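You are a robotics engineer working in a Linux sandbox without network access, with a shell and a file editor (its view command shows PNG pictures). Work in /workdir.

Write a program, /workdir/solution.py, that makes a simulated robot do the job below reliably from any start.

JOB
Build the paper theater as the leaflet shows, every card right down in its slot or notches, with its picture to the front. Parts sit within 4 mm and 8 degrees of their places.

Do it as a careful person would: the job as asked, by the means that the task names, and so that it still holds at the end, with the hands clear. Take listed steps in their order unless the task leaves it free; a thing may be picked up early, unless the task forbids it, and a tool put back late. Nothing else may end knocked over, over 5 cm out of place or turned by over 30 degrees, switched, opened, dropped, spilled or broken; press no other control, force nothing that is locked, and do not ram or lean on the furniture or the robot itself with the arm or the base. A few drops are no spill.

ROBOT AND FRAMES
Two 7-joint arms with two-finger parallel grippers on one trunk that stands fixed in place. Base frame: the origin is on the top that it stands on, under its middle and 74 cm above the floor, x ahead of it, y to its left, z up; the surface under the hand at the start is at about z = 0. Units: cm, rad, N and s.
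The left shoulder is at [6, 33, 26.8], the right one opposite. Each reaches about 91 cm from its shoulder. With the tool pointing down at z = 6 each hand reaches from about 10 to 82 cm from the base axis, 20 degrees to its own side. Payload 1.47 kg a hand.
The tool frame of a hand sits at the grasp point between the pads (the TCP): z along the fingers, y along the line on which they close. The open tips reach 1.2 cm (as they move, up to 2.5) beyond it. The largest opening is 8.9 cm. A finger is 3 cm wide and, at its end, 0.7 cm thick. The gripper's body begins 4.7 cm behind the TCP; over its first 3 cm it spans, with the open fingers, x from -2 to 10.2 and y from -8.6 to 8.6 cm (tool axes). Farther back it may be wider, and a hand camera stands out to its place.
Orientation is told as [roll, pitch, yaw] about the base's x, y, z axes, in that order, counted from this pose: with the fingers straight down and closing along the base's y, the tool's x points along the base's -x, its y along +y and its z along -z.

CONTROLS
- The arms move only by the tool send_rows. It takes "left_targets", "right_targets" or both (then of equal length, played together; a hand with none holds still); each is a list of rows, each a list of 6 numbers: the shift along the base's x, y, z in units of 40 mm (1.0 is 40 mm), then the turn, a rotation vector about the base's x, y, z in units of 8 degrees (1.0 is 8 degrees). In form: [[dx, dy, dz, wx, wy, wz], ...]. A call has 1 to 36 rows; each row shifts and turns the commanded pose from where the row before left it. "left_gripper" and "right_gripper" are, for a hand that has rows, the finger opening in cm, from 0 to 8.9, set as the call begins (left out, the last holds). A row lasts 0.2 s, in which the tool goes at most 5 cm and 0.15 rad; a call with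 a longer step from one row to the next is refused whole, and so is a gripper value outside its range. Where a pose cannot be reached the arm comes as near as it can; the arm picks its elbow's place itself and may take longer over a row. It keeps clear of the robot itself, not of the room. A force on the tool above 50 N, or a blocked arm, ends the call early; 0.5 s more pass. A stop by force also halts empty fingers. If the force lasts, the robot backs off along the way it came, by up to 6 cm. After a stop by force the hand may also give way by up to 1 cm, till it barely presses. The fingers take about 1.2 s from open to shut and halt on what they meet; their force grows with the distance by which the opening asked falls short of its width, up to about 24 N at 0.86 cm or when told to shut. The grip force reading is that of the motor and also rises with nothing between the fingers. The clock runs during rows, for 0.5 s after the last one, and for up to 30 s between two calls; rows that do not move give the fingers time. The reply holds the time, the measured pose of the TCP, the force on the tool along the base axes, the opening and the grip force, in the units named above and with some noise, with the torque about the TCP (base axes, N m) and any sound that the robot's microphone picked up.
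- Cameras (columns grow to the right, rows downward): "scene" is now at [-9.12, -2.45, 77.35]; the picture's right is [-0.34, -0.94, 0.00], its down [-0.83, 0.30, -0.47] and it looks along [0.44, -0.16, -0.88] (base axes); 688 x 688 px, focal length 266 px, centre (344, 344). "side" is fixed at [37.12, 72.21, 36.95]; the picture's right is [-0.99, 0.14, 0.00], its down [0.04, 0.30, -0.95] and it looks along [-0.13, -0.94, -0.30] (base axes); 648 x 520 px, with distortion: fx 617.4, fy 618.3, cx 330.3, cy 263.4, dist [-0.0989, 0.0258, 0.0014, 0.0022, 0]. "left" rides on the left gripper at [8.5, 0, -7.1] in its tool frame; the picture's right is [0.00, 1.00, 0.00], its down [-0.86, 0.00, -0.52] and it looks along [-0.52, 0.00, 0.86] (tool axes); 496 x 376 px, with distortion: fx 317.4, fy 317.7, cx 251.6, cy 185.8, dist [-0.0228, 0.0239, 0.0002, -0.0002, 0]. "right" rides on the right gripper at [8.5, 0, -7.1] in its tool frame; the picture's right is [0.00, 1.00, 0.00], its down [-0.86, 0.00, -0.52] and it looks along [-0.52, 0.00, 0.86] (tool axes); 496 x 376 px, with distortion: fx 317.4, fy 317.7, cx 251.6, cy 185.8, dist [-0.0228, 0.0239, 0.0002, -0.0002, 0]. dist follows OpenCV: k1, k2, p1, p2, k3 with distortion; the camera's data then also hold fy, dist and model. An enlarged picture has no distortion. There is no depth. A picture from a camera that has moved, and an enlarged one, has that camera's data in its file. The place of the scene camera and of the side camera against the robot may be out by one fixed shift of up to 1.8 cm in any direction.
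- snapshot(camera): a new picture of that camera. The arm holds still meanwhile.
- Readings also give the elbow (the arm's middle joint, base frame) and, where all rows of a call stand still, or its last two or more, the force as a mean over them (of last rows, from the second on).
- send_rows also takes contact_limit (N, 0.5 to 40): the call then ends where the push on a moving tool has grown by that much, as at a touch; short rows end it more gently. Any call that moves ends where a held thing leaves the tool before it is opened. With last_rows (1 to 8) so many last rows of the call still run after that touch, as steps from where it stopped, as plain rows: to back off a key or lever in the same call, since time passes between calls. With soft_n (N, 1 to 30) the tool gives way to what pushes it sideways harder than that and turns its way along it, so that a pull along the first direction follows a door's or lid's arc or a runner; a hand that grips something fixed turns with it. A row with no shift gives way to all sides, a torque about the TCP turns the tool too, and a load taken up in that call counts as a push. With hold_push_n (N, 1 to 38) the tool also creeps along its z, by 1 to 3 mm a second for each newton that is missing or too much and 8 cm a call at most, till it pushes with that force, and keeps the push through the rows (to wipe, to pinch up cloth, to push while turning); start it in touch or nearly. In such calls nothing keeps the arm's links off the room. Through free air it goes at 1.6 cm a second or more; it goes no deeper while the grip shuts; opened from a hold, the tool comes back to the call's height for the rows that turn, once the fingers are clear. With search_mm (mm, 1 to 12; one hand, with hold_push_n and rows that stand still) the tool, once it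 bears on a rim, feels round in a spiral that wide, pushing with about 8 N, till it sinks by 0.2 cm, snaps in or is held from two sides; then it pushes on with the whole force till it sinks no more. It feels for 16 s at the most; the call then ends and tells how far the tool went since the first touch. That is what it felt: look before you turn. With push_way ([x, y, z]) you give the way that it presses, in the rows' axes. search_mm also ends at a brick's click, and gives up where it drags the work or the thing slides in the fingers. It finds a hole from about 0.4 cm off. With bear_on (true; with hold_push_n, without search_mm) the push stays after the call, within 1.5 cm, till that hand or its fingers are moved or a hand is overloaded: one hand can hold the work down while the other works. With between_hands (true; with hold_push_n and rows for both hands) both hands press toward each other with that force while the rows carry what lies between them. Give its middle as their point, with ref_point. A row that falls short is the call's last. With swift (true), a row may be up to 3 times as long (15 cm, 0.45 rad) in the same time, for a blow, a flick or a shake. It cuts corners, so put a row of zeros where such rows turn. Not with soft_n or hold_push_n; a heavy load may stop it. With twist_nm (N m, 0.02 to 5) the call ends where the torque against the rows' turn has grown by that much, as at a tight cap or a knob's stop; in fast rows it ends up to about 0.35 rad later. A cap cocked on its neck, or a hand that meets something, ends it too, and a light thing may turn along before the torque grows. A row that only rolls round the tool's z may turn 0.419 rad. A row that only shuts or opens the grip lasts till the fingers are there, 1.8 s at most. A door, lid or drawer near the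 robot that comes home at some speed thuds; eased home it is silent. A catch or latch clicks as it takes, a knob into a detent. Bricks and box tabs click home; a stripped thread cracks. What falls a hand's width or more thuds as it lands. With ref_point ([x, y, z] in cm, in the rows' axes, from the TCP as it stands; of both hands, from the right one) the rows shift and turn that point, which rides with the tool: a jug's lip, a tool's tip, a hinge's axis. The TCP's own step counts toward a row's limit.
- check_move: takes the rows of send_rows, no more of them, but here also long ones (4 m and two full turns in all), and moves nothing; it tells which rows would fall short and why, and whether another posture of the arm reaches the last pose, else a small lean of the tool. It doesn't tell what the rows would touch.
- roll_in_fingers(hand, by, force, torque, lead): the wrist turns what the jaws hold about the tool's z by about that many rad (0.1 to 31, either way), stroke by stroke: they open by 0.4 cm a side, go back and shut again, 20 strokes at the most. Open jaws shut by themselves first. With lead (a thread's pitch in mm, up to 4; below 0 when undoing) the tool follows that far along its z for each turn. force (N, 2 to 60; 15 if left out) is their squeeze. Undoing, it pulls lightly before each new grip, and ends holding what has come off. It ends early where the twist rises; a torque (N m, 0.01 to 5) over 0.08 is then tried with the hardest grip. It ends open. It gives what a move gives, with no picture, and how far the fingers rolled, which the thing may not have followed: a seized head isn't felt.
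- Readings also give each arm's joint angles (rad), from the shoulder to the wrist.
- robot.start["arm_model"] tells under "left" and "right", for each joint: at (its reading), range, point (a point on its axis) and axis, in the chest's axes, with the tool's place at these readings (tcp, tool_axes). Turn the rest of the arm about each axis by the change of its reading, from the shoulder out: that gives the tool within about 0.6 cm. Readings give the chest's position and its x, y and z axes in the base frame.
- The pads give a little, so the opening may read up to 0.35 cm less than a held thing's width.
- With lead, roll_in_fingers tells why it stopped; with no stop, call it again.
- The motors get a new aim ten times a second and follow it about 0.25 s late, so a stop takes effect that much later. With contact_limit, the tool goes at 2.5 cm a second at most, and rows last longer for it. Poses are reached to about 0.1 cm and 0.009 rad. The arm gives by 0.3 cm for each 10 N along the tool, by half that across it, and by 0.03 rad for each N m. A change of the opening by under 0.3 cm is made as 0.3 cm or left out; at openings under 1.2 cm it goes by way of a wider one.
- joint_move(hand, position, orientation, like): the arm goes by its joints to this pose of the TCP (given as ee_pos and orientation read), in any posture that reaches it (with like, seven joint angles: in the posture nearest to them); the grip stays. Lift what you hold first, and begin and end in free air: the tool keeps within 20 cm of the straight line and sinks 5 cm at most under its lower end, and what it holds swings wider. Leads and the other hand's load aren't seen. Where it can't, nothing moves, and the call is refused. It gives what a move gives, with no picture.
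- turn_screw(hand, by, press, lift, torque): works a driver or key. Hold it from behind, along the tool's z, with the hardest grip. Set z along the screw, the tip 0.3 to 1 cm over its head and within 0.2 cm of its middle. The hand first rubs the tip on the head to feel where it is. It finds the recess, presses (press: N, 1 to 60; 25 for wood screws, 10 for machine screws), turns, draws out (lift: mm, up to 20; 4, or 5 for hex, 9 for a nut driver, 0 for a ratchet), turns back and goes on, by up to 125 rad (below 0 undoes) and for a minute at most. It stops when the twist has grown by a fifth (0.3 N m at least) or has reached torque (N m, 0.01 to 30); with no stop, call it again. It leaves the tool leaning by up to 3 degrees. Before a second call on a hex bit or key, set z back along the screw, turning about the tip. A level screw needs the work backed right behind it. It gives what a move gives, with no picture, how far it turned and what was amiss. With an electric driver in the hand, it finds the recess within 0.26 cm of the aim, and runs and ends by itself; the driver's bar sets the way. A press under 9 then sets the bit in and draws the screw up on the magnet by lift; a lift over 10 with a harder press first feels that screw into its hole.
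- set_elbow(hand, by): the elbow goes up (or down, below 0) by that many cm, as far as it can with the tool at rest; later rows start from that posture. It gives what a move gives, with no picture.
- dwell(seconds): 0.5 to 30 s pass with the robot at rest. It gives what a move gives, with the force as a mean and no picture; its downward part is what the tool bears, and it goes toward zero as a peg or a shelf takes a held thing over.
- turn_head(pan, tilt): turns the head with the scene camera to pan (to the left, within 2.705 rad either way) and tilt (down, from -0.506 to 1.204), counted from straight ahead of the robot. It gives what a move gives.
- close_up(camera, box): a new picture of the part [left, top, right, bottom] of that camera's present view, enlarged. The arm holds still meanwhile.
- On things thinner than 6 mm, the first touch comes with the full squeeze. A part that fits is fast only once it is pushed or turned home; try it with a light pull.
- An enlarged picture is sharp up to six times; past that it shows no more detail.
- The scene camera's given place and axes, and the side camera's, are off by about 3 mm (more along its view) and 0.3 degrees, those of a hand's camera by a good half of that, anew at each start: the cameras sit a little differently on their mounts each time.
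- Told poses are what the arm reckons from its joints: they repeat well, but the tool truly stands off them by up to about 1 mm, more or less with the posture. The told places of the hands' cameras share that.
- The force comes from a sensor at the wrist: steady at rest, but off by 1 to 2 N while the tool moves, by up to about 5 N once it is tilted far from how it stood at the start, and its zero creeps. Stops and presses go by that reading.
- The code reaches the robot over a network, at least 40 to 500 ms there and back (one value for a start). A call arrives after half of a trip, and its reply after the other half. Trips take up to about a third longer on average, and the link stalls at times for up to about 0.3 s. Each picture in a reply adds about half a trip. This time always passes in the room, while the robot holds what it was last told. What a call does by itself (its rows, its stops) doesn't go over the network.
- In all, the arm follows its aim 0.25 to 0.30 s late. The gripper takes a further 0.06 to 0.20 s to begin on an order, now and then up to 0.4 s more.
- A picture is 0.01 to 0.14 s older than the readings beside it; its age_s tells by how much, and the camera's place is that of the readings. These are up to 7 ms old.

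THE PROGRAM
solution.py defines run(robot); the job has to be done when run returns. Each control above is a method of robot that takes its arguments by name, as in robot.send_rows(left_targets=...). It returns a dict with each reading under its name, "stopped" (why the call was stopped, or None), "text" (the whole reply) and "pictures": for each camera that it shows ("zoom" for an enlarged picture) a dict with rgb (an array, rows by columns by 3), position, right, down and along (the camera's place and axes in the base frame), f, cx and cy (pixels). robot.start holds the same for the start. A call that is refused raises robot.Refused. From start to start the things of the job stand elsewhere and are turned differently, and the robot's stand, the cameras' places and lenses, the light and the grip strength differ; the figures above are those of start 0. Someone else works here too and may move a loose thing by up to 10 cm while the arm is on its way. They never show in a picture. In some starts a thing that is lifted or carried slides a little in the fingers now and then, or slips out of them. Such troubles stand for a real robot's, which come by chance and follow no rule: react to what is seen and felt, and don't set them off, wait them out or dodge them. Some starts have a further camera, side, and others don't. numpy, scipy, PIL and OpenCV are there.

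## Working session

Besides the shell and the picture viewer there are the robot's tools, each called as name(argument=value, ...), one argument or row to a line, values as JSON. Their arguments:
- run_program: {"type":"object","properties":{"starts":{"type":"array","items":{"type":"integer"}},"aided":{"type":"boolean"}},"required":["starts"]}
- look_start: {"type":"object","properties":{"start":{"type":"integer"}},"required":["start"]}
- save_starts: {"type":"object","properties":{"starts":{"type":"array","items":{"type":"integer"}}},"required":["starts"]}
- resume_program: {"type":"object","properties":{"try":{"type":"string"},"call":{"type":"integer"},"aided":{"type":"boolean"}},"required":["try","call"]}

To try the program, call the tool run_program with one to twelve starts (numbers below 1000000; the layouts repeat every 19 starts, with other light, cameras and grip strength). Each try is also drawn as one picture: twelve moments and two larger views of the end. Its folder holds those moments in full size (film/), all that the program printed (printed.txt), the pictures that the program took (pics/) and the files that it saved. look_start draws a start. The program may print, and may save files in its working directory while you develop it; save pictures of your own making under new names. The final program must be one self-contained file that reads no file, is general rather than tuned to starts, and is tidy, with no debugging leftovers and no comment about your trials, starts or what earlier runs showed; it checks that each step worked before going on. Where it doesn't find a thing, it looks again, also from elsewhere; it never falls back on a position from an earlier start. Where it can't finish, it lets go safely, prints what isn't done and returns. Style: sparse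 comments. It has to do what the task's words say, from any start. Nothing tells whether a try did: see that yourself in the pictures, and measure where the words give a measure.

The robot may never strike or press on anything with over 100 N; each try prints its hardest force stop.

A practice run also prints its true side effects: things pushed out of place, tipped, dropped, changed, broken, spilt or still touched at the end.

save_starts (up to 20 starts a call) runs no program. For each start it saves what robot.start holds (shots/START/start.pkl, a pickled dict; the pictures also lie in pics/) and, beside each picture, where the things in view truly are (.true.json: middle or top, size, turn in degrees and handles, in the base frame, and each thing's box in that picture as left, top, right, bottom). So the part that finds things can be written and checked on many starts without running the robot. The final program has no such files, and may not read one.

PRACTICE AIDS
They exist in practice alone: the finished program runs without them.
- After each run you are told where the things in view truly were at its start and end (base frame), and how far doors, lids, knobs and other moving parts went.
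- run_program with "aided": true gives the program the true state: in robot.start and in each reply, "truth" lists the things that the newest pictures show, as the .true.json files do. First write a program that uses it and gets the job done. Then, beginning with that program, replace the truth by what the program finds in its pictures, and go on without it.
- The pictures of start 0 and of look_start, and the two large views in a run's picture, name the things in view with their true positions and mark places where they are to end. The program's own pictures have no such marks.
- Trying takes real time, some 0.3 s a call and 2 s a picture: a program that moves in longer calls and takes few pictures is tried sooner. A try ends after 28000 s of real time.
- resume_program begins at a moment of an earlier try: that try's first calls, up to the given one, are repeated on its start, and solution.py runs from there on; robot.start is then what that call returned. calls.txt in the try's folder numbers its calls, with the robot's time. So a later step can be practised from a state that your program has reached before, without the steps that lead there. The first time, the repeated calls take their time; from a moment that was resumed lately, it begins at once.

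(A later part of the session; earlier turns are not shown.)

```bash
cd /workdir && wc -l src/*.py dev/*.py && cat src/a_kit.py src/b_arm.py
```

```text
  250 src/a_kit.py
  287 src/b_arm.py
  285 src/c_vision.py
   84 src/d_rig.py
  327 src/e_job.py
   20 dev/an.py
   25 dev/cards_rect.py
   11 dev/cards_rect2.py
    6 dev/ed.py
   22 dev/kin0.py
   27 dev/kin1.py
   18 dev/layouts.py
   44 dev/lib0.py
   13 dev/mk.py
   16 dev/mont.py
   21 dev/p1.py
   62 dev/p2.py
   32 dev/p3.py
   19 dev/rl.py
   31 dev/slots.py
   22 dev/t_cmd.py
   21 dev/t_edge.py
   18 dev/t_find.py
   16 dev/t_plan.py
   16 dev/t_res.py
   27 dev/t_rim.py
   36 dev/t_show.py
  131 dev/wrap.py
    4 dev/x_pics.py
   19 dev/x_probe.py
 1910 total
"""Builds the paper theater card by card, in the leaflet's order.

Lengths are in cm, angles in rad, poses are 4 x 4 matrices in the robot's base frame.
A card's or board's own frame has x to the right (seen from the front), y to the back
and z up, with the origin under its middle.
"""
import copy
import math
from collections import namedtuple

import cv2
import numpy as np
from scipy.ndimage import gaussian_filter1d, maximum_filter1d
from scipy.spatial.transform import Rotation

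HANDS = ("left", "right")
deg = math.radians


class Trouble(Exception):
    """A step did not work out."""


# ---------------------------------------------------------------- geometry

def shift(x=0.0, y=0.0, z=0.0):
    pose = np.eye(4)
    pose[:3, 3] = x, y, z
    return pose


def turn(x=0.0, y=0.0, z=0.0):
    pose = np.eye(4)
    pose[:3, :3] = cv2.Rodrigues(np.array([x, y, z], float))[0]
    return pose


def planar(x, y, yaw):
    return shift(x, y) @ turn(z=yaw)


def yaw_of(pose):
    return math.atan2(pose[1, 0], pose[0, 0])


def wrap(angle):
    return (angle + np.pi) % (2 * np.pi) - np.pi


def apply(pose, points):
    return np.asarray(points, float) @ pose[:3, :3].T + pose[:3, 3]


def inverse(pose):
    return np.linalg.inv(pose)


def rotvec(matrix):
    return Rotation.from_matrix(matrix[..., :3, :3]).as_rotvec()


def norm(vectors):
    return np.linalg.norm(vectors, axis=-1)


def upright(outline, y=0.0):
    outline = np.asarray(outline, float)
    return np.insert(outline, 1, y, axis=-1)


def corners(box):
    return np.array([[x, y, z] for x in box[0:2] for y in box[2:4] for z in box[4:6]])


# ---------------------------------------------------------------- the kit

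HALF_THICK = 0.15
TAB = 1.5


def mirrored(half):
    return half + [(-u, z) for u, z in half[::-1] if u]


def tab(half_width):
    return [(half_width - 0.2, 0), (half_width, 0.2), (half_width, TAB)]


def notch(u, edge, depth, funnel):
    """A funnelled notch, counter-clockwise; depth is below 0 in a top edge."""
    way = np.sign(depth)
    side = [(0.18 + funnel, edge), (0.18, edge + way * funnel), (0.18, edge + depth)]
    return [(u - way * du, z) for du, z in side] + [(u + way * du, z) for du, z in side[::-1]]


def arc(u, z, a, b, start, end, count):
    return [(u + a * math.cos(t), z + b * math.sin(t))
            for t in np.radians(np.linspace(start, end, count))]


def tall_outline(half_tab):
    return mirrored(tab(half_tab) + [(9.5, TAB), (9.5, 14)] + notch(8, 14, -1.2, 0.3))


def hill_outline():
    crest = [(u, 6.7 + 0.8 * math.sin(math.pi * (u + 1.4) / 7.6)) for u in np.linspace(8.8, -8.8, 17)]
    foot = tab(7) + [(8.8, TAB)]
    return foot + crest + [(-u, z) for u, z in foot[::-1]]


def fence_outline():
    half = tab(6) + [(8, TAB), (8, 2.1)]
    for u in np.arange(7.5, 0, -1.25):
        half += [(u + 0.31, 2.1), (u + 0.31, 3.3), (u, 3.7), (u - 0.31, 3.3), (u - 0.31, 2.1)]
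    return mirrored(half + [(0.31, 2.1), (0.31, 3.3), (0, 3.7)])


def hanger_outline(bar, ornaments):
    below = []
    for u, shape in ornaments:
        below += [(u - 0.25, bar)] + [(u + du, z) for du, z in shape] + [(u + 0.25, bar)]
    return (notch(-8, bar, 0.5, 0.3) + below + notch(8, bar, 0.5, 0.3)
            + [(9.5, bar), (9.5, bar + 1.8), (-9.5, bar + 1.8), (-9.5, bar)])


ARCH_WINDOW = arc(0, 9.2, 7.4, 3.05, 180, 0, 15) + [(7.4, 2.35), (-7.4, 2.35)]
STAR = [(-0.25, 1.7), (-0.35, 1.5), (-1.14, 1.37), (-0.63, 0.77), (-0.7, 0), (0, 0.3),
        (0.7, 0), (0.63, 0.77), (1.14, 1.37), (0.35, 1.5), (0.25, 1.7)]
MOON = arc(0, 1.4, 1.4, 1.4, 100, 440, 18)
CLOUD = (arc(0, 1.2, 1.1, 1.1, 103, 160, 4) + arc(-1.1, 0.8, 0.8, 0.8, 90, 270, 7)
         + arc(1.2, 0.7, 0.7, 0.7, -90, 90, 7) + arc(0, 1.2, 1.1, 1.1, 12, 77, 4))
PINE = mirrored(tab(1.2) + [(1.4, TAB), (1.4, 1.9), (0.5, 1.9), (0.5, 2.5), (2.7, 2.5), (1.4, 4.3),
                            (2.2, 4.3), (1.03, 6.1), (1.6, 6.1), (0, 9.3)])
COTTAGE = mirrored(tab(2) + [(2.5, TAB), (2.5, 4.5), (3.1, 4.5), (1.9, 6.9)])
COTTAGE[7:7] = [(1.5, 6.9), (1.5, 7.7), (0.85, 7.7), (0.85, 6.9)]
HEDGEHOG = (tab(1.7) + [(2.7, TAB), (3.25, 1.8), (2.95, 2.27), (3.38, 2.72), (2.95, 3.1), (3.25, 3.55),
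                        (2.7, 3.77), (2.8, 4.3), (2.2, 4.4), (2.2, 4.95), (1.3, 5.2), (0.3, 5.4),
                        (-0.7, 5.1), (-1.7, 4.3), (-3.6, 3.25), (-3.6, 2.95), (-2.4, 2.1), (-2.4, TAB)]
            + [(-u, z) for u, z in tab(1.7)[::-1]])
TOADSTOOL = mirrored(tab(0.9) + [(1.1, TAB), (0.65, 4.1)] + arc(0, 4.1, 2.1, 2.2, 0, 82, 7))
RAIL = mirrored(notch(6, 0, 1.0, 0.4) + [(7.5, 0), (7.5, 3.4)] + notch(2.4, 3.4, -0.9, 0.28))

Grip = namedtuple("Grip", "u z lean")


class Card:
    """A part of the kit: its shape, its row in a holder and its seat in the theater."""

    def __init__(self, name, hue, outline, packed, seat, grips, travel=TAB, release=np.eye(4), window=None):
        self.name = name
        self.hue = hue
        self.loops = [np.array(loop, float) for loop in (outline, window) if loop]
        self.holder, u, v = packed
        self.packed = shift(u, v, 0.5)
        self.seats = [shift(*seat[:3]) @ turn(z=yaw) for yaw in seat[3:] or (0,)]
        self.grips = grips
        self.travel = travel
        self.release = release
        self.push = 8 if grips[0].lean == 0 else 3.5
        self.tries = ([(0, 0), (0, 0.14), (0, -0.14), (0, 0.28), (0, -0.28)] if self.travel == TAB else
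                      [(0, 0), (0.25, 0), (-0.25, 0), (0, 0.25), (0, -0.25)])
        self.height = self.loops[0][:, 1].max()
        self.half_width = np.abs(self.loops[0][:, 0]).max()
        self.crown = self.loops[0][self.loops[0][:, 1] > self.height - 0.005, 0].mean()
        self.board, self.place, self.home = self.holder, self.packed, False
        mask = np.zeros((150, 200), np.uint8)
        cv2.fillPoly(mask, [np.round(loop * 10 + (100, 0)).astype(np.int32) for loop in self.loops], 1)
        rows, columns = np.nonzero(mask[::6, ::6])
        self.inside = upright(np.stack([columns * 0.6 - 10, rows * 0.6], 1))
        self.points = np.vstack([self.inside, upright(outline_samples(self.loops, 0.6)[0]), upright(self.loops[0])])
        self.strips = []
        for row in range(0, 150, 5):
            ends = np.flatnonzero(np.diff(np.r_[0, mask[row:row + 5].any(0), 0])) / 10 - 10.05
            self.strips += [(a, b, row / 10, min(row / 10 + 0.5, self.height)) for a, b in ends.reshape(-1, 2)]


def outline_samples(loops, step, margin=0.0):
    """Evenly spread points on counter-clockwise loops, and the outward normals there."""
    points, normals = [], []
    for loop in loops:
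        loop = np.asarray(loop, float)
        for a, b in zip(loop, np.roll(loop, -1, 0)):
            length = norm(b - a)
            if length > 2 * margin + 0.05:
                along = (b - a) / length
                count = max(1, round((length - 2 * margin) / step))
                for s in margin + (np.arange(count) + 0.5) * (length - 2 * margin) / count:
                    points.append(a + s * along)
                    normals.append((along[1], -along[0]))
    return np.array(points), np.array(normals)


def top_grips(z, places=(0,), lowest=0.0):
    """Finger tips at height z of the card, upright or leaning in the card's plane."""
    return [Grip(u - 0.8 * math.sin(lean), max(z, lowest + 1.55 * abs(math.sin(lean))), lean)
            for u in places for lean in np.radians([0, 15, -15, 28, -28, 40, -40])]


def end_grips(height_left, height_right):
    """Leaning grips at a card's ends, which keep the knuckles beside a taller neighbour."""
    return [Grip(side * u, z, side * deg(lean))
            for u, lean in ((8.3, 36), (7.8, 45), (8.6, 30))
            for side, z in ((-1, height_left), (1, height_right))]


def part_way(depth, tilt):
    """Where the night sky leaves the knuckles no room, a card is let go part way in, tilted forward."""
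    return shift(z=TAB) @ turn(x=tilt) @ shift(z=-depth)


def make_kit():
    """The cards in the leaflet's order."""
    across = (np.pi / 2, -np.pi / 2)
    rail_grips = top_grips(1.7, (0, 4.4, -4.4), 1.6)
    return [
        Card("night sky", 228, tall_outline(8), ("sky", 0, 7.2), (0, 6, 0.7), top_grips(11.3)),
        Card("hill", 165, hill_outline(), ("arch", 0, 3.6), (0, 3.6, 0.7), end_grips(4.1, 3.7)),
        Card("pine tree", 125, PINE, ("sky", 5.2, 0), (-4.6, 1.2, 0.7), top_grips(7.5), release=part_way(0.8, deg(2))),
        Card("cottage", 25, COTTAGE, ("arch", 4, -3.6), (3.4, 1.2, 0.7), top_grips(5.4), release=part_way(0.55, deg(5))),
        Card("hedgehog", 22, HEDGEHOG, ("sky", -4.2, 0), (-1.2, -1.2, 0.7), top_grips(3.2, (0.5,))),
        Card("toadstool", 10, TOADSTOOL, ("arch", -5, -3.6), (5.6, -1.2, 0.7), top_grips(4.1)),
        Card("fence", 95, fence_outline(), ("sky", 0, -7.2), (0, -3.6, 0.7), top_grips(1.85, (0, 3.75, -3.75), 1.8)),
        Card("stage arch", 345, tall_outline(7.5), ("arch", 0, 7.2), (0, -6, 0.7), top_grips(11.6), window=ARCH_WINDOW),
        Card("left rail", 32, RAIL, ("arch", 0, -7.2), (-8, 0, 12.5, *across), rail_grips, travel=2.2),
        Card("right rail", 32, RAIL, ("sky", 0, -3.6), (8, 0, 12.5, *across), rail_grips, travel=2.2),
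        Card("moon hanger", 48, hanger_outline(5.2, ((-2.6, STAR), (3, MOON))), ("sky", 0, 3.6), (0, 2.4, 9.3),
             top_grips(4.7), travel=1.4),
        Card("cloud hanger", 262, hanger_outline(3.9, ((-4.8, CLOUD), (4.8, CLOUD))), ("arch", 0, 0), (0, -2.4, 10.6),
             top_grips(3.4), travel=1.4),
    ]


class Board:
    """The theater's base or a card holder: a slotted block; a slot is (u, v, half length)."""

    def __init__(self, name, half_depth, top, slots):
        self.name = name
        self.half_size = (10.5, half_depth)
        self.top = top
        self.slots = slots
        self.pose = None


def make_boards():
    base = [(0, 6, 8.17), (0, 3.6, 7.17), (-4.6, 1.2, 1.37), (3.4, 1.2, 2.17),
            (-1.2, -1.2, 1.87), (5.6, -1.2, 1.07), (0, -3.6, 6.17), (0, -6, 7.67)]
    rows = [(0, v, 9.97) for v in (-7.2, -3.6, 0, 3.6, 7.2)]
    return {"base": Board("theater base", 7.6, 2.2, base),
            "sky": Board("holder with the night sky", 8.8, 1.8, rows),
            "arch": Board("holder with the stage arch", 8.8, 1.8, rows)}


# ---------------------------------------------------------------- the arms

TOOL_DOWN = np.diag([-1.0, 1, -1, 1])
TIP = 2.45

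# Spheres (link, x, y, z, radius) round the right arm stretched upward, from its shoulder.
LINK_SPHERES = np.array([
    (0, 0, 0, -23, 5.5), (0, 0, 0, -17, 4.8), (0, 0, 0, -11, 4.8), (1, 0, 0, -5, 4.8), (1, 0, 0, 0, 5.3),
    (2, 0, 7, 0, 4.8), (2, 0, 7, 5.5, 4.6), (2, 0, 6.5, 11, 4.6), (2, 0, 0, 12, 4.8), (2, 0, 0, 17, 4.6),
    (3, 0, 0, 22, 4.8), (3, 2, 2, 26, 5), (3, 5.2, 2, 29.3, 5.2),
    (4, 5.2, -6.5, 29.3, 4.8), (4, -2.5, -6, 36.5, 4.8), (4, -2.5, 0, 37, 4.8), (4, -2.5, 0, 42.5, 4.6),
    (4, -2.5, 0, 48, 4.4), (5, -2.5, -1, 53, 4.2), (5, -2.5, -4, 58.5, 3.8), (5, -2.5, -3.5, 63.5, 4.2),
    (6, -2.5, 2, 63.5, 4.2), (6, -6.5, 1, 63.5, 4.2), (6, -10.1, 0, 62, 4.2), (6, -10.1, 0, 68, 4.2)])
HAND_SPHERES = np.array([
    (0, 0, -16, 4.3), (0, 2, -12, 3.6), (0, -2, -12, 3.6), (0, 2.6, -7, 3.1), (0, -2.6, -7, 3.1),
    (0, 4.5, -4.2, 1.6), (0, -4.5, -4.2, 1.6), (0, 0, -2.5, 2.7), (0, 0, 0.8, 2),
    (9.3, 0, -8.2, 2.2), (6, 0, -10.8, 1.5), (-4.4, 0, -10, 2.5)])
MAST_SPHERES = np.array([(0, 0, 3.5, 5.5), (0, 0, 10.5, 3.5), (4, 0, 10.5, 2.4), (6, 1.2, 10.5, 1.5),
                         (6, -1.2, 10.5, 1.5), (-12, 0, 78, 9)]
                        + [(3.2 - 0.29 * z, 0, z, 2.8) for z in range(15, 72, 4)])


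def other_hand(hand):
    return HANDS[1 - HANDS.index(hand)]


def hand_boxes(opening):
    """Boxes (x, x, y, y, z, z) round the gripper, in the tool frame."""
    gap = opening / 2
    sided = [(1.55, 0, 0.72, -1.6, TIP), (0.8, 0.7, 1.4, -1.9, 1.55), (1.4, 0.3, 1.7, -2.2, -1.6),
             (0.9, 1.2, 2.3, -2.8, -2.1), (1.4, 0.3, 2.0, -4.7, -2.2), (0.9, 1.8, 3.0, -4.2, -2.8),
             (0.65, 2.8, 5.25, -6, -3.45)]
    boxes = [(-x, x, *sorted((side * (gap + inner), side * (gap + outer))), back, front)
             for x, inner, outer, back, front in sided for side in (-1, 1)]
    return np.array(boxes + [(-2.7, 2.7, -5.1, 5.1, -10, -4.7), (-3.7, 3.7, -4.9, 4.9, -19, -10),
                             (-5.8, -3, -2, 2, -11.9, -8.2), (7.6, 11, -1.3, 1.3, -9.9, -6.5),
                             (3, 9, -0.6, 0.6, -12.8, -9)])


def box_distance(boxes, points):
    """The least distance from any of the points to any of the boxes; below 0 inside."""
    out = np.maximum(boxes[:, 0::2] - points[:, None], points[:, None] - boxes[:, 1::2])
    return (norm(np.maximum(out, 0)) + np.minimum(out.max(-1), 0)).min(initial=99.0)


def sphere_gap(a, b):
    """For each posture, the least gap between two sets of spheres (x, y, z, radius)."""
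    distance = norm(a[..., :, None, :3] - b[..., None, :, :3])
    return (distance - a[..., :, None, 3] - b[..., None, :, 3]).min((-1, -2))


class Kinematics:
    """One arm's joints, for many postures at a time."""

    def __init__(self, name, start):
        model = start["arm_model"][name]
        chest = shift(*start["chest position"])
        chest[:3, :3] = np.array(start["chest axes"]).T
        self.side = 1 if name == "left" else -1
        self.low, self.high = np.array(model["range"]).T
        points, axes, undo = [], [], chest
        for point, axis, angle in zip(np.array(model["point"]), np.array(model["axis"]), model["at"]):
            axis = axis / norm(axis)
            points.append(apply(undo, point))
            axes.append(undo[:3, :3] @ axis)
            undo = undo @ shift(*point) @ turn(*(-angle * axis)) @ shift(*-point)
        self.points, self.axes = np.array(points), np.array(axes)
        self.skews = np.cross(np.eye(3), self.axes[:, None])
        tool = shift(*model["tcp"]) @ turn(*rotvec(np.array(model["tool_axes"]).T))
        self.tool = undo @ tool
        self.links = np.r_[LINK_SPHERES[:, 0].astype(int), [7] * len(HAND_SPHERES)]
        self.centres = np.vstack([self.points[0] + LINK_SPHERES[:, 1:4] * (1, -self.side, 1),
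                                  apply(self.tool, HAND_SPHERES[:, :3])])
        self.radii = np.r_[LINK_SPHERES[:, 4], HAND_SPHERES[:, 3]]

    def frames(self, q):
        sin, cos = np.sin(q)[..., None, None], np.cos(q)[..., None, None]
        steps = np.tile(np.eye(4), (len(q), 7, 1, 1))
        steps[..., :3, :3] += sin * self.skews + (1 - cos) * (self.skews @ self.skews)
        steps[..., :3, 3] = self.points - (steps[..., :3, :3] @ self.points[..., None])[..., 0]
        frames = [np.tile(np.eye(4), (len(q), 1, 1))]
        for joint in range(7):
            frames.append(frames[-1] @ steps[:, joint])
        return np.stack(frames, 1)

    def tool_poses(self, q):
        return self.frames(q)[:, 7] @ self.tool

    def spheres(self, q):
        frames = self.frames(q)[:, self.links]
        centres = (frames[..., :3, :3] @ self.centres[..., None])[..., 0] + frames[..., :3, 3]
        return np.concatenate([centres, np.broadcast_to(self.radii[:, None], (*centres.shape[:2], 1))], -1)

    def solve(self, q, pose, rounds, free=False):
        """Least-motion postures for a tool pose, which of them reach it, and how nimble they are."""
        for _ in range(rounds + 1):
            frames = self.frames(q)
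            tool = frames[:, 7] @ self.tool
            error = np.hstack([(pose[:3, 3] - tool[:, :3, 3]) / 30,
                               rotvec(pose[:3, :3] @ tool[:, :3, :3].transpose(0, 2, 1))])
            axes = (frames[:, :7, :3, :3] @ self.axes[..., None])[..., 0]
            points = (frames[:, :7, :3, :3] @ self.points[..., None])[..., 0] + frames[:, :7, :3, 3]
            jacobian = np.concatenate([np.cross(axes, tool[:, None, :3, 3] - points) / 30, axes], -1)
            square = jacobian.transpose(0, 2, 1) @ jacobian
            step = (jacobian @ np.linalg.solve(square + 1e-3 * np.eye(6), error[..., None]))[..., 0]
            q = q + step * np.minimum(1, 0.6 / (np.abs(step).max(1, keepdims=True) + 1e-9))
            if free:
                q[:, 0::2] = wrap(q[:, 0::2])
            q = np.clip(q, self.low + 0.02, self.high - 0.02)
        return q, norm(error) < 0.003, np.sqrt(np.abs(np.linalg.eigvalsh(square)[:, 0]))

    def seeds(self, pose):
        reach = pose[:3, 3] - 25 * pose[:3, 2] - self.points[0]
        bearing = -self.side * math.atan2(reach[1], reach[0])
        return np.array([(wrap(bearing + swing), lean, -swing, 2.2, twist, 1.2, roll)
                         for swing in np.linspace(-1.6, 1.6, 9) for lean, twist in ((-0.6, -0.3 * swing), (0.3, 0))
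                         for roll in (-1.5, 1.5)])

    def joint_room(self, q):
        return np.minimum(q - self.low, self.high - q).min(-1)


def short_of(value, wanted):
    return np.maximum(wanted - value, 0)


Station = namedtuple("Station", "cost low posture")
Plan = namedtuple("Plan", "cost hand hold seat pick place")
CRUISE = 19.5
TOO_COSTLY = 40
PARKED = np.array([-1.25, -0.55, 0, 1.95, 0, 1.74, 0])
RELEASE_OPENING = 0.8


def pick_opening(card):
    """Wide enough for a card that leans in its slot."""
    return 0.95 + 0.07 * card.height


class Planner:
    """Chooses hands, grips and postures that keep clear of the robot and of what stands about."""

    def __init__(self, start, boards, cards):
        self.arms = {hand: Kinematics(hand, start) for hand in HANDS}
        self.boards, self.cards = boards, cards

    def standing(self, skip=None):
        """The cards that stand in a holder or in the theater, with their poses."""
        for card in self.cards:
            if card is not skip and card.board and self.boards[card.board].pose is not None:
                yield card, self.boards[card.board].pose @ card.place

    def leaflet_gap(self, spheres):
        """The leaflet leans back from somewhere behind the base, in front of the wall."""
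        base = self.boards["base"]
        foot = 43.0
        if base.pose is not None:
            foot = max(foot, base.pose[0, 3] + np.abs(base.pose[0, :2]) @ base.half_size + 1)
        x, z, radius = spheres[..., 0], spheres[..., 2], spheres[..., 3]
        slope = np.maximum(0.81 * (foot - x) + 0.59 * z, z - 27)
        return (np.minimum(slope, 70 - x) - radius).min(-1)

    def gaps(self, hand, q, carried=None):
        """The gaps of the arm and its load to the robot itself, to the room and to the table."""
        arm = self.arms[hand]
        fixed = np.vstack([MAST_SPHERES, self.arms[other_hand(hand)].spheres(PARKED[None])[0]])
        spheres, links = arm.spheres(q), arm.links
        if carried is not None:
            tools = arm.tool_poses(q)
            load = carried @ tools[:, :3, :3].transpose(0, 2, 1) + tools[:, None, :3, 3]
            spheres = np.concatenate([spheres, np.pad(load, ((0, 0), (0, 0), (0, 1)))], 1)
            links = np.r_[links, [7] * len(carried)]
        body = np.minimum.reduce([sphere_gap(spheres[:, links >= 5], spheres[:, links <= 2]),
                                  sphere_gap(spheres[:, links == 7], spheres[:, (links == 3) | (links == 4)]),
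                                  sphere_gap(spheres[:, links >= 2], fixed)])
        wrist = spheres[:, (links >= 3) & (links <= 6)]
        room = np.minimum(self.leaflet_gap(spheres), (wrist[..., 2] - wrist[..., 3]).min(1) - 15)
        return body, room, (spheres[..., 2] - spheres[..., 3])[:, links == 7].min(1)

    def route(self, hand, start, goal, carried=None):
        """Postures through which the arm swings to a goal, above all that stands on the table."""
        def clearance(*postures):
            q = np.vstack([np.linspace(a, b, 16) for a, b in zip(postures, postures[1:])])
            body, room, height = self.gaps(hand, q, carried)
            return min(min(gap.min() - min(wanted, gap[0], gap[-1]), 0)
                       for gap, wanted in ((body, 1), (room, 1), (height, 18)))

        if clearance(start, goal) > -0.4:
            return [goal]
        arm = self.arms[hand]
        between = np.linspace(start, goal, 5)[1:4]
        detours = []
        for q, tool in zip(between, arm.tool_poses(between)):
            for rise, inward in ((8, 0), (16, 0), (8, 0.4), (16, 0.4), (16, 0.8)):
                toward = inward * ((32, 12 * arm.side) - tool[:2, 3])
                detours.append(arm.solve(q[None], shift(*toward, rise) @ tool, 8)[0][0])
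        via = max(detours, key=lambda q: clearance(start, q, goal) - 0.1 * (norm(q - start) + norm(goal - q)))
        return [via, goal] if clearance(start, via, goal) > clearance(start, goal) else [goal]

    def station(self, hand, low, rise=0.0):
        """The best posture from which the tool goes straight down to a pose."""
        arm = self.arms[hand]
        q, reached, _ = arm.solve(arm.seeds(low), low, 18, free=True)
        q = q[reached]
        if not len(q):
            return Station(99, low, None)
        cost = np.zeros(len(q))
        for height in np.linspace(0, rise, 1 + math.ceil(rise / 5)):
            q, reached, nimble = arm.solve(q, shift(z=height) @ low, 3)
            body, room, _ = self.gaps(hand, q)
            cost = np.maximum(cost, 99 * ~reached + 0.4 * short_of(body, 4) ** 2 + 0.6 * short_of(room, 2) ** 2
                              + 150 * short_of(arm.joint_room(q), 0.25) ** 2 + 200 * short_of(nimble, 0.2) ** 2
                              + 0.15 * (q[:, 2] ** 2 + q[:, 4] ** 2))
        return Station(cost.min(), low, q[cost.argmin()])

    def best_station(self, hand, poses):
        station = min((self.station(hand, pose) for pose in poses), key=lambda option: option.cost)
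        if station.cost > TOO_COSTLY:
            raise Trouble(f"the {hand} hand does not reach a place to look from")
        return station

    def card_gap(self, tool, opening, skip):
        """The gap of the gripper to the standing cards on its way down to a pose."""
        points = np.vstack([apply(pose, card.points) for card, pose in self.standing(skip)] + [np.zeros((0, 3))])
        points = points[norm(points[:, :2] - tool[:2, 3]) < 20]
        boxes = hand_boxes(opening)
        return min(box_distance(boxes, apply(inverse(shift(z=up) @ tool), points))
                   for up in (0, 1, 2.5, 5, 8)) - HALF_THICK

    def card_station(self, card, hand, hold, pose, opening, wanted_gap):
        """The station above the tool's pose for a card's pose; hold is the card's pose in the tool frame."""
        tool = pose @ inverse(hold)
        station = self.station(hand, tool, max(CRUISE - pose[2, 3], 9))
        crowding = 20 * short_of(self.card_gap(tool, opening, card), wanted_gap) ** 2
        return station._replace(cost=station.cost + crowding)

    def pick_station(self, card, hand, hold):
        return self.card_station(card, hand, hold, self.boards[card.board].pose @ card.place, pick_opening(card), 0.5)

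    def place_station(self, card, hand, hold, seat):
        return self.card_station(card, hand, hold, self.boards["base"].pose @ seat @ card.release, RELEASE_OPENING, 0.3)

    def press_plan(self, card, joints):
        """The hand, the card's pose in its frame and the station for pressing on a card's highest point."""
        pose, options = self.boards["base"].pose @ card.place, []
        for hand in HANDS:
            for yaw in np.radians([0, 90, 180, 270]):
                hold = inverse(shift(card.crown, 0, card.height) @ turn(z=yaw) @ TOOL_DOWN @ shift(z=-TIP))
                station = self.card_station(card, hand, hold, pose, 0, 0.5)
                if station.cost < TOO_COSTLY:
                    options.append((station.cost + 0.3 * norm(station.posture - joints[hand]), hand, hold, station))
        if not options:
            raise Trouble("no hand reaches the card's top")
        return min(options, key=lambda option: option[0])[1:]

    def plan(self, card, barred=()):
        """The best way to move a card to its seat."""
        places = [self.boards[name].pose[:3, 3] for name in (card.board, "base")]
        options = []
        for hand in HANDS:
            far = sum(short_of(55, norm(place - self.arms[hand].points[0])) for place in places)
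            for grip in card.grips:
                for flip in (0, np.pi):
                    tool = shift(grip.u, 0, grip.z) @ turn(y=grip.lean) @ turn(z=flip) @ TOOL_DOWN @ shift(z=-TIP)
                    cost = (0.03 * far + 0.25 * abs(abs(grip.u) - abs(card.grips[0].u))
                            + 2.5 * abs(abs(grip.lean) - abs(card.grips[0].lean)))
                    camera_above = tool[2, 0] > -0.1
                    if camera_above:
                        options.append((cost, hand, inverse(tool)))
        best = None
        for cost, hand, hold in sorted(options, key=lambda option: option[0]):
            if best and cost + 0.3 >= best.cost:
                break
            if any(hand == plan.hand and np.allclose(hold, plan.hold) for plan in barred):
                continue
            pick = self.pick_station(card, hand, hold)
            if best and cost + pick.cost >= best.cost:
                continue
            for seat in card.seats:
                place = self.place_station(card, hand, hold, seat)
                if not best or cost + pick.cost + place.cost < best.cost:
                    best = Plan(cost + pick.cost + place.cost, hand, hold, seat, pick, place)
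        if not best or best.cost > TOO_COSTLY:
            raise Trouble("no hand reaches both the card and its place")
        return best
```

```bash
cd /workdir && cat src/d_rig.py src/e_job.py
```

```text
# ---------------------------------------------------------------- the robot's controls

ROW_UNIT = np.repeat([4, deg(8)], 3)
ROW_GRAIN = np.repeat([0.01, 0.002], 3)


class Rig:
    """The robot's controls and readings in terms of poses."""

    def __init__(self, robot):
        self.robot = robot
        self.state = dict(robot.start)
        self.head = View(robot.start["pictures"]["scene"])

    def call(self, control, **arguments):
        try:
            reply = getattr(self.robot, control)(**arguments)
        except self.robot.Refused as refusal:
            raise Trouble(f"{control} was refused: {refusal}") from refusal
        self.state.update(reply)
        return reply

    def tool(self, hand):
        pose = shift(*self.state[f"{hand}_ee_pos"])
        pose[:3, :3] = Rotation.from_euler("xyz", self.state[f"{hand}_orientation"]).as_matrix()
        return pose @ TOOL_DOWN

    def joints(self, hand):
        return np.array(self.state[f"{hand}_joint angles"])

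    def opening(self, hand):
        return self.state[f"{hand}_opening"]

    def rows(self, hand, rows, opening=None, limit=None):
        """Sends rows; tells whether all of them were played."""
        for first in range(0, len(rows), 36):
            arguments = {f"{hand}_targets": np.asarray(rows[first:first + 36], float).tolist()}
            if opening is not None:
                arguments[f"{hand}_gripper"] = opening
            if limit is not None:
                arguments["contact_limit"] = limit
            if self.call("send_rows", **arguments)["stopped"]:
                return False
        return True

    def line(self, hand, poses, pace=2.5, limit=None, rest=0):
        """Goes straight from pose to pose, so many cm a row; tells whether it got through unhindered."""
        rows = []
        for start, end in zip([self.tool(hand), *poses], poses):
            way, twist = end[:3, 3] - start[:3, 3], rotvec(end @ inverse(start))
            count = max(1, math.ceil(norm(way) / pace), math.ceil(norm(twist) / min(0.12, 0.06 * pace)))
            path = np.round(np.linspace(0, np.r_[way, twist], count + 1) / ROW_GRAIN) * ROW_GRAIN
            rows.extend(np.diff(path, axis=0) / ROW_UNIT)
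        return self.rows(hand, rows + [np.zeros(6)] * rest, limit=limit)

    def rise(self, hand, by, pace=2.5, limit=None):
        return self.line(hand, [shift(z=by) @ self.tool(hand)], pace, limit)

    def fingers(self, hand, opening):
        self.rows(hand, [np.zeros(6)] * 3, opening)

    def swing(self, hand, pose, posture):
        """Goes by the joints; tells whether it got there unhindered."""
        angles = Rotation.from_matrix((pose @ TOOL_DOWN)[:3, :3]).as_euler("xyz")
        return not self.call("joint_move", hand=hand, position=pose[:3, 3].tolist(), orientation=angles.tolist(),
                             like=posture.tolist())["stopped"]

    def snapshot(self, camera):
        return View(self.call("snapshot", camera=camera)["pictures"][camera])

    def face_the_table(self):
        self.call("turn_head", pan=0.0, tilt=1.0)
        self.head = self.snapshot("scene")

    def close_up(self, points):
        """An enlarged scene picture that takes in some points."""
        pixels = self.head.project(points)
        size = np.array(self.head.rgb.shape[1::-1])
        half = np.clip(np.ptp(pixels, axis=0).max() / 2, size.min() / 12, size.min() / 2)
        middle = np.clip((pixels.min(0) + pixels.max(0)) / 2, half, size - half)
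        box = np.round(np.r_[middle - half, middle + half]).astype(int).tolist()
        return View(self.call("close_up", camera="scene", box=box)["pictures"]["zoom"])


# ---------------------------------------------------------------- the job

WIDE_OPEN = 8.8
SEATED = 0.3
SHOW_AT = (38, 0, 42)
TABLE = ((30, -5), (24, 58))


class Builder:
    def __init__(self, robot):
        self.rig = Rig(robot)
        self.boards, self.cards = make_boards(), make_kit()
        self.planner = Planner(robot.start, self.boards, self.cards)
        self.mount_error = {hand: np.eye(4) for hand in HANDS}
        self.head_error = {hand: np.zeros(3) for hand in HANDS}
        self.shows = {}
        self.plan, self.hand, self.card, self.hold = None, None, None, None

    # ------------------------------------------------------------ getting about

    def load(self, hand):
        """Points of the card that a hand carries, in its tool frame."""
        if self.card is not None and hand == self.hand:
            return apply(self.hold, self.card.points[::5])
        return None

    def clear_upward(self, hand):
        """Lifts a hand, and what it holds, above the cards."""
        lowest = self.planner.gaps(hand, self.rig.joints(hand)[None], self.load(hand))[2][0]
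        if lowest < CRUISE - 2:
            self.rig.rise(hand, CRUISE - lowest)

    def travel(self, hand, posture):
        if np.abs(self.rig.joints(hand) - posture).max() < 0.03:
            return
        self.clear_upward(hand)
        for q in self.planner.route(hand, self.rig.joints(hand), posture, self.load(hand)):
            if not self.rig.swing(hand, self.planner.arms[hand].tool_poses(q[None])[0], q):
                raise Trouble(f"the {hand} arm was stopped on its way")

    def park(self, *hands):
        for hand in hands:
            if np.abs(self.rig.joints(hand) - PARKED).max() > 0.3:
                self.travel(hand, PARKED)

    def go(self, hand, station):
        self.park(other_hand(hand))
        self.travel(hand, station.posture)

    def descend(self, hand, pose, plumb=0.4):
        """Goes down to a pose in what should be free air; the last stretch is plumb, which settles the arm."""
        for _ in range(2):
            if self.rig.line(hand, [shift(z=plumb) @ pose, pose], 0.5, 5, rest=1):
                return
            self.rig.rise(hand, 0.5)
        raise Trouble("the hand met something on its way down")

    # ------------------------------------------------------------ finding the boards

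    def cards_on(self, board):
        return [(card, card.place) for card in self.cards if self.boards.get(card.board) is board]

    def own_view(self, hand):
        """A hand camera's picture, without what the fingers and their card hide."""
        view, tool = self.rig.snapshot(hand), self.rig.tool(hand)
        view.pose = view.pose @ self.mount_error[hand]
        solids = finger_solids(tool, self.rig.opening(hand))
        if self.load(hand) is not None:
            solids += card_solids(self.card, tool @ self.hold, lean=0)
        return view.behind(solids)

    def head_view(self, points, hand):
        """An enlarged picture from the head, placed as a hand's readings have it."""
        view = self.rig.close_up(points - self.head_error[hand])
        view.pose = shift(*self.head_error[hand]) @ view.pose
        return view

    def search(self, view, board):
        """Looks for a board in a picture: anywhere at first, later round its last place."""
        last, cards = board.pose, self.cards_on(board)
        fits = []
        for guess in board_guesses(view, board, *(TABLE if last is None else (last[:2, 3], (13, 13))), 3):
            for pose in (guess, guess @ turn(z=np.pi)):
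                if last is not None and abs(wrap(yaw_of(pose) - yaw_of(last))) > 1.2:
                    continue
                fit = fit_board(view, board, pose, cards, 2)
                if fit.quality > 0.65 and fit.count > 70 and (last is not None or self.is_known_by_its_cards(view, fit, cards)):
                    fits.append(fit)
        if fits:
            board.pose = max(fits, key=lambda fit: fit.quality + fit.count / 500).pose
        return bool(fits)

    @staticmethod
    def is_known_by_its_cards(view, fit, cards):
        if not cards:
            return fit.quality > 0.8
        card, local = max(cards, key=lambda item: item[0].height)
        share, in_sight = tint_share(view, card, fit.pose @ local)
        return share > 0.45 and in_sight > 0.7

    def lookouts(self, near):
        """Pictures of the table, from the head and then from the hands."""
        for x, y in near:
            yield self.head_view(corners((x - 24, x + 24, y - 30, y + 30, 0, 2)), HANDS[0])
        for x, y in near:
            for hand in sorted(HANDS, key=lambda hand: -y * self.planner.arms[hand].side):
                poses = [shift(x, y, 36) @ turn(z=yaw) @ shift(-12) @ TOOL_DOWN for yaw in np.radians([0, 60, -60, 180])]
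                try:
                    self.go(hand, self.planner.best_station(hand, poses))
                except Trouble:
                    continue
                if self.load(hand) is None:
                    self.rig.fingers(hand, WIDE_OPEN)
                yield self.own_view(hand)

    def find(self, *boards):
        self.park(*HANDS)
        near = [board.pose[:2, 3] for board in boards if board.pose is not None]
        missing = list(boards)
        for view in self.lookouts(near or [(30, -5), (30, 25), (28, -38)]):
            missing = [board for board in missing if not self.search(view, board)]
            if not missing:
                return
        raise Trouble(f"the {missing[0].name} was not found")

    def look(self, hand, board):
        """Takes a board's pose anew from the hand above it."""
        view, last = self.own_view(hand), board.pose
        for reach in (0, 1.5):
            fit = fit_board(view, board, last, self.cards_on(board), reach)
            if fit.quality > 0.7 and fit.count > 10:
                board.pose = fit.pose
                return
        raise Trouble(f"the {board.name} is not where it was")

    # ------------------------------------------------------------ the cameras' errors

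    def calibrate_mount(self, hand):
        """Turns the hand above the bare base, which shows how its camera truly sits."""
        base = self.boards["base"]
        x, y = base.pose[:2, 3]
        poses = [shift(max(x, 20), y, 22) @ turn(z=yaw) @ TOOL_DOWN for yaw in np.radians([0, 90, 180, 270])]
        posture = self.planner.best_station(hand, poses).posture
        self.park(other_hand(hand))
        self.rig.fingers(hand, WIDE_OPEN)
        views = []
        for roll in (-2.3, -0.77, 0.77, 2.3):
            self.travel(hand, np.r_[posture[:6], roll])
            self.rig.rows(hand, [np.zeros(6)])
            views.append(self.own_view(hand))
        for view in views[::-1]:
            fits = [fit_board(view, base, base.pose @ turn(z=yaw), [], 3) for yaw in (0, np.pi)]
            error, fit = camera_fix(views, base, max(fits, key=lambda fit: fit.quality).pose)
            if fit.quality > 0.8:
                self.mount_error[hand], base.pose = self.mount_error[hand] @ error, fit.pose
                return
        raise Trouble(f"the {base.name} is not where it was")

    def calibrate_head(self, hand):
        """Shows a bare finger to the head camera, which tells how far off that camera's place is."""
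        sight = self.rig.head.pose[:3, 3] - SHOW_AT
        facing_head = shift(*SHOW_AT) @ turn(y=math.atan2(sight[2], -sight[0]))
        self.shows[hand] = [self.planner.station(hand, facing_head @ turn(z=yaw) @ TOOL_DOWN)
                            for yaw in (np.pi / 2, -np.pi / 2)]
        self.go(hand, min(self.shows[hand], key=lambda station: station.cost))
        self.rig.fingers(hand, 0.3)
        tool = self.rig.tool(hand)
        view = self.rig.close_up(apply(tool, corners((-5, 5, 0, 0, -7, 6))))
        side = math.copysign(1, view.eye(tool)[1])
        told = tool @ shift(0, 0.87 * side, TIP) @ turn(x=-np.pi / 2) @ turn(y=0 if side > 0 else np.pi)
        seen, edges = told, finger_edges()
        for reach in (2.6, 0.6):
            seen = vote(view, seen, edges, DARK, reach, 0.005)
        fit = refine(view, seen, edges, DARK, (1, 1, 0.01, 1e-4, 1e-4, 0.003))
        if fit.quality < 0.6:
            raise Trouble("the head camera does not make out the finger")
        self.head_error[hand] = told[:3, 3] - fit.pose[:3, 3]

    # ------------------------------------------------------------ one card

    def check_grip(self):
        if not 0.12 < self.rig.opening(self.hand) < 0.55:
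            self.card = None
            raise Trouble("the card is not in the fingers")

    def pick(self, card, plan):
        hand, board = plan.hand, self.boards[card.board]
        self.go(hand, plan.pick)
        self.rig.fingers(hand, pick_opening(card))
        self.look(hand, board)
        fingers_in = card.height - apply(inverse(plan.hold), corners(hand_boxes(0)[0]))[:, 2].min()
        self.descend(hand, board.pose @ card.place @ shift(z=fingers_in + 1) @ inverse(plan.hold))
        self.look(hand, board)
        self.descend(hand, board.pose @ card.place @ inverse(plan.hold), fingers_in + 0.6)
        self.rig.fingers(hand, 0)
        self.hand, self.card, self.hold = hand, card, plan.hold
        self.check_grip()
        self.rig.rise(hand, 2, 0.4)
        self.check_grip()
        card.board = None
        self.rig.rise(hand, CRUISE - 2.5)
        self.check_grip()

    def show(self, toward):
        """Holds the card up to the head camera to see how it sits in the fingers."""
        hand, card = self.hand, self.card
        now = self.rig.joints(hand)
        self.go(hand, min(self.shows[hand], key=lambda show: 99 if show.posture is None else
                          show.cost + norm(show.posture - now) + norm(show.posture - toward)))
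        self.rig.rows(hand, [np.zeros(6)])
        self.check_grip()
        tool = self.rig.tool(hand)
        around = corners((-card.half_width - 3, card.half_width + 3, 0, 0, -3.5, card.height + 2))
        view = self.head_view(apply(tool @ self.hold, around), hand).behind(finger_solids(tool, 0.3))
        fit = None
        for guess, reach, swing in [(np.eye(4), 0.7, 0.08)] + [(shift(z=down) @ turn(y=angle), 1.6, 0.2)
                                                              for down in (0, 1.2) for angle in (0, 0.3, -0.3)]:
            option = fit_card(view, card, tool @ guess @ self.hold, reach, swing, depth=1)
            fit = option if fit is None or option.quality > fit.quality else fit
            if fit.quality > 0.93:
                break
        if fit.quality < 0.7:
            raise Trouble("the head camera does not make out the card in the fingers")
        eye, hold = view.eye(tool), inverse(tool) @ fit.pose
        along_sight = -hold[1, 3] * eye / eye[1]
        self.head_error[hand] += tool[:3, :3] @ along_sight
        self.hold = shift(*along_sight) @ hold

    def tool_for(self, pose):
        return pose @ inverse(self.hold)

    def height_above(self, pose):
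        """How far the held card is above a pose."""
        return (inverse(pose) @ self.rig.tool(self.hand) @ self.hold)[2, 3]

    def feed_in(self, goal, travel, beyond):
        """Pushes the card to a pose; where it lands on a rim, lifts it and tries a little aside."""
        hand, card = self.hand, self.card
        for aside in card.tries:
            path = [self.tool_for(goal @ shift(*aside, height)) for height in (travel + 0.6, -beyond)]
            self.rig.line(hand, path, 0.12, card.push)
            self.check_grip()
            above = self.height_above(goal)
            if above < SEATED:
                return above
            self.rig.rise(hand, max(travel + 1 - above, 0.5), 0.5)
        raise Trouble("the card does not go in")

    def place(self, seat):
        hand, card, base = self.hand, self.card, self.boards["base"]
        station = self.planner.place_station(card, hand, self.hold, seat)
        if station.cost > TOO_COSTLY:
            raise Trouble("the hand does not reach the card's place")
        self.go(hand, station)
        self.rig.rows(hand, [np.zeros(6)])
        self.check_grip()
        self.look(hand, base)
        early = card.release[2, 3]
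        travel = card.travel - early
        self.descend(hand, self.tool_for(base.pose @ seat @ card.release @ shift(z=travel + 1.2)))
        self.look(hand, base)
        above = early + self.feed_in(base.pose @ seat @ card.release, travel, 0 if early else 0.3)
        self.rig.fingers(hand, RELEASE_OPENING)
        card.board, card.place, self.card = "base", seat, None
        card.home = above < 0.15 and card.grips[0].lean == 0
        self.rig.rise(hand, 3, 0.6)
        self.clear_upward(hand)

    def press_home(self, card):
        """Presses on a card's top with shut fingertips, and feels whether it is right down."""
        base = self.boards["base"]
        hand, hold, station = self.planner.press_plan(card, {hand: self.rig.joints(hand) for hand in HANDS})
        self.go(hand, station)
        self.rig.fingers(hand, 0)
        self.look(hand, base)
        touching = base.pose @ card.place @ inverse(hold)
        self.descend(hand, shift(z=card.travel + 0.6) @ touching)
        self.rig.line(hand, [shift(z=height) @ touching for height in (card.travel + 0.3, -0.6)], 0.12, 4)
        above = self.rig.tool(hand)[2, 3] - touching[2, 3]
        self.rig.rise(hand, 2, 0.6)
        self.clear_upward(hand)
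        if abs(above) > SEATED:
            raise Trouble("the card is not right down in its place")
        card.home = True
        return above

    def transfer(self, card):
        if card.board == card.holder:
            self.plan = self.planner.plan(card)
            self.pick(card, self.plan)
        if self.card is card:
            self.show(self.plan.place.posture)
            self.place(self.plan.seat)
        if card.board != "base":
            raise Trouble("the card has dropped")
        if not card.home:
            self.press_home(card)

    def persist(self, step, *arguments):
        """Tries a step until it works, and finds the boards again in between."""
        for tries_left in reversed(range(5)):
            try:
                return step(*arguments)
            except Trouble:
                if not tries_left:
                    raise
                self.find(*self.boards.values())

    def prepare(self):
        self.park(*HANDS)
        self.rig.face_the_table()
        self.find(*self.boards.values())
        for hand in HANDS:
            self.persist(self.calibrate_mount, hand)
            self.persist(self.calibrate_head, hand)

    def build(self):
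        self.prepare()
        for card in self.cards:
            self.persist(self.transfer, card)
        self.park(*HANDS)


def run(robot):
    Builder(robot).build()
```

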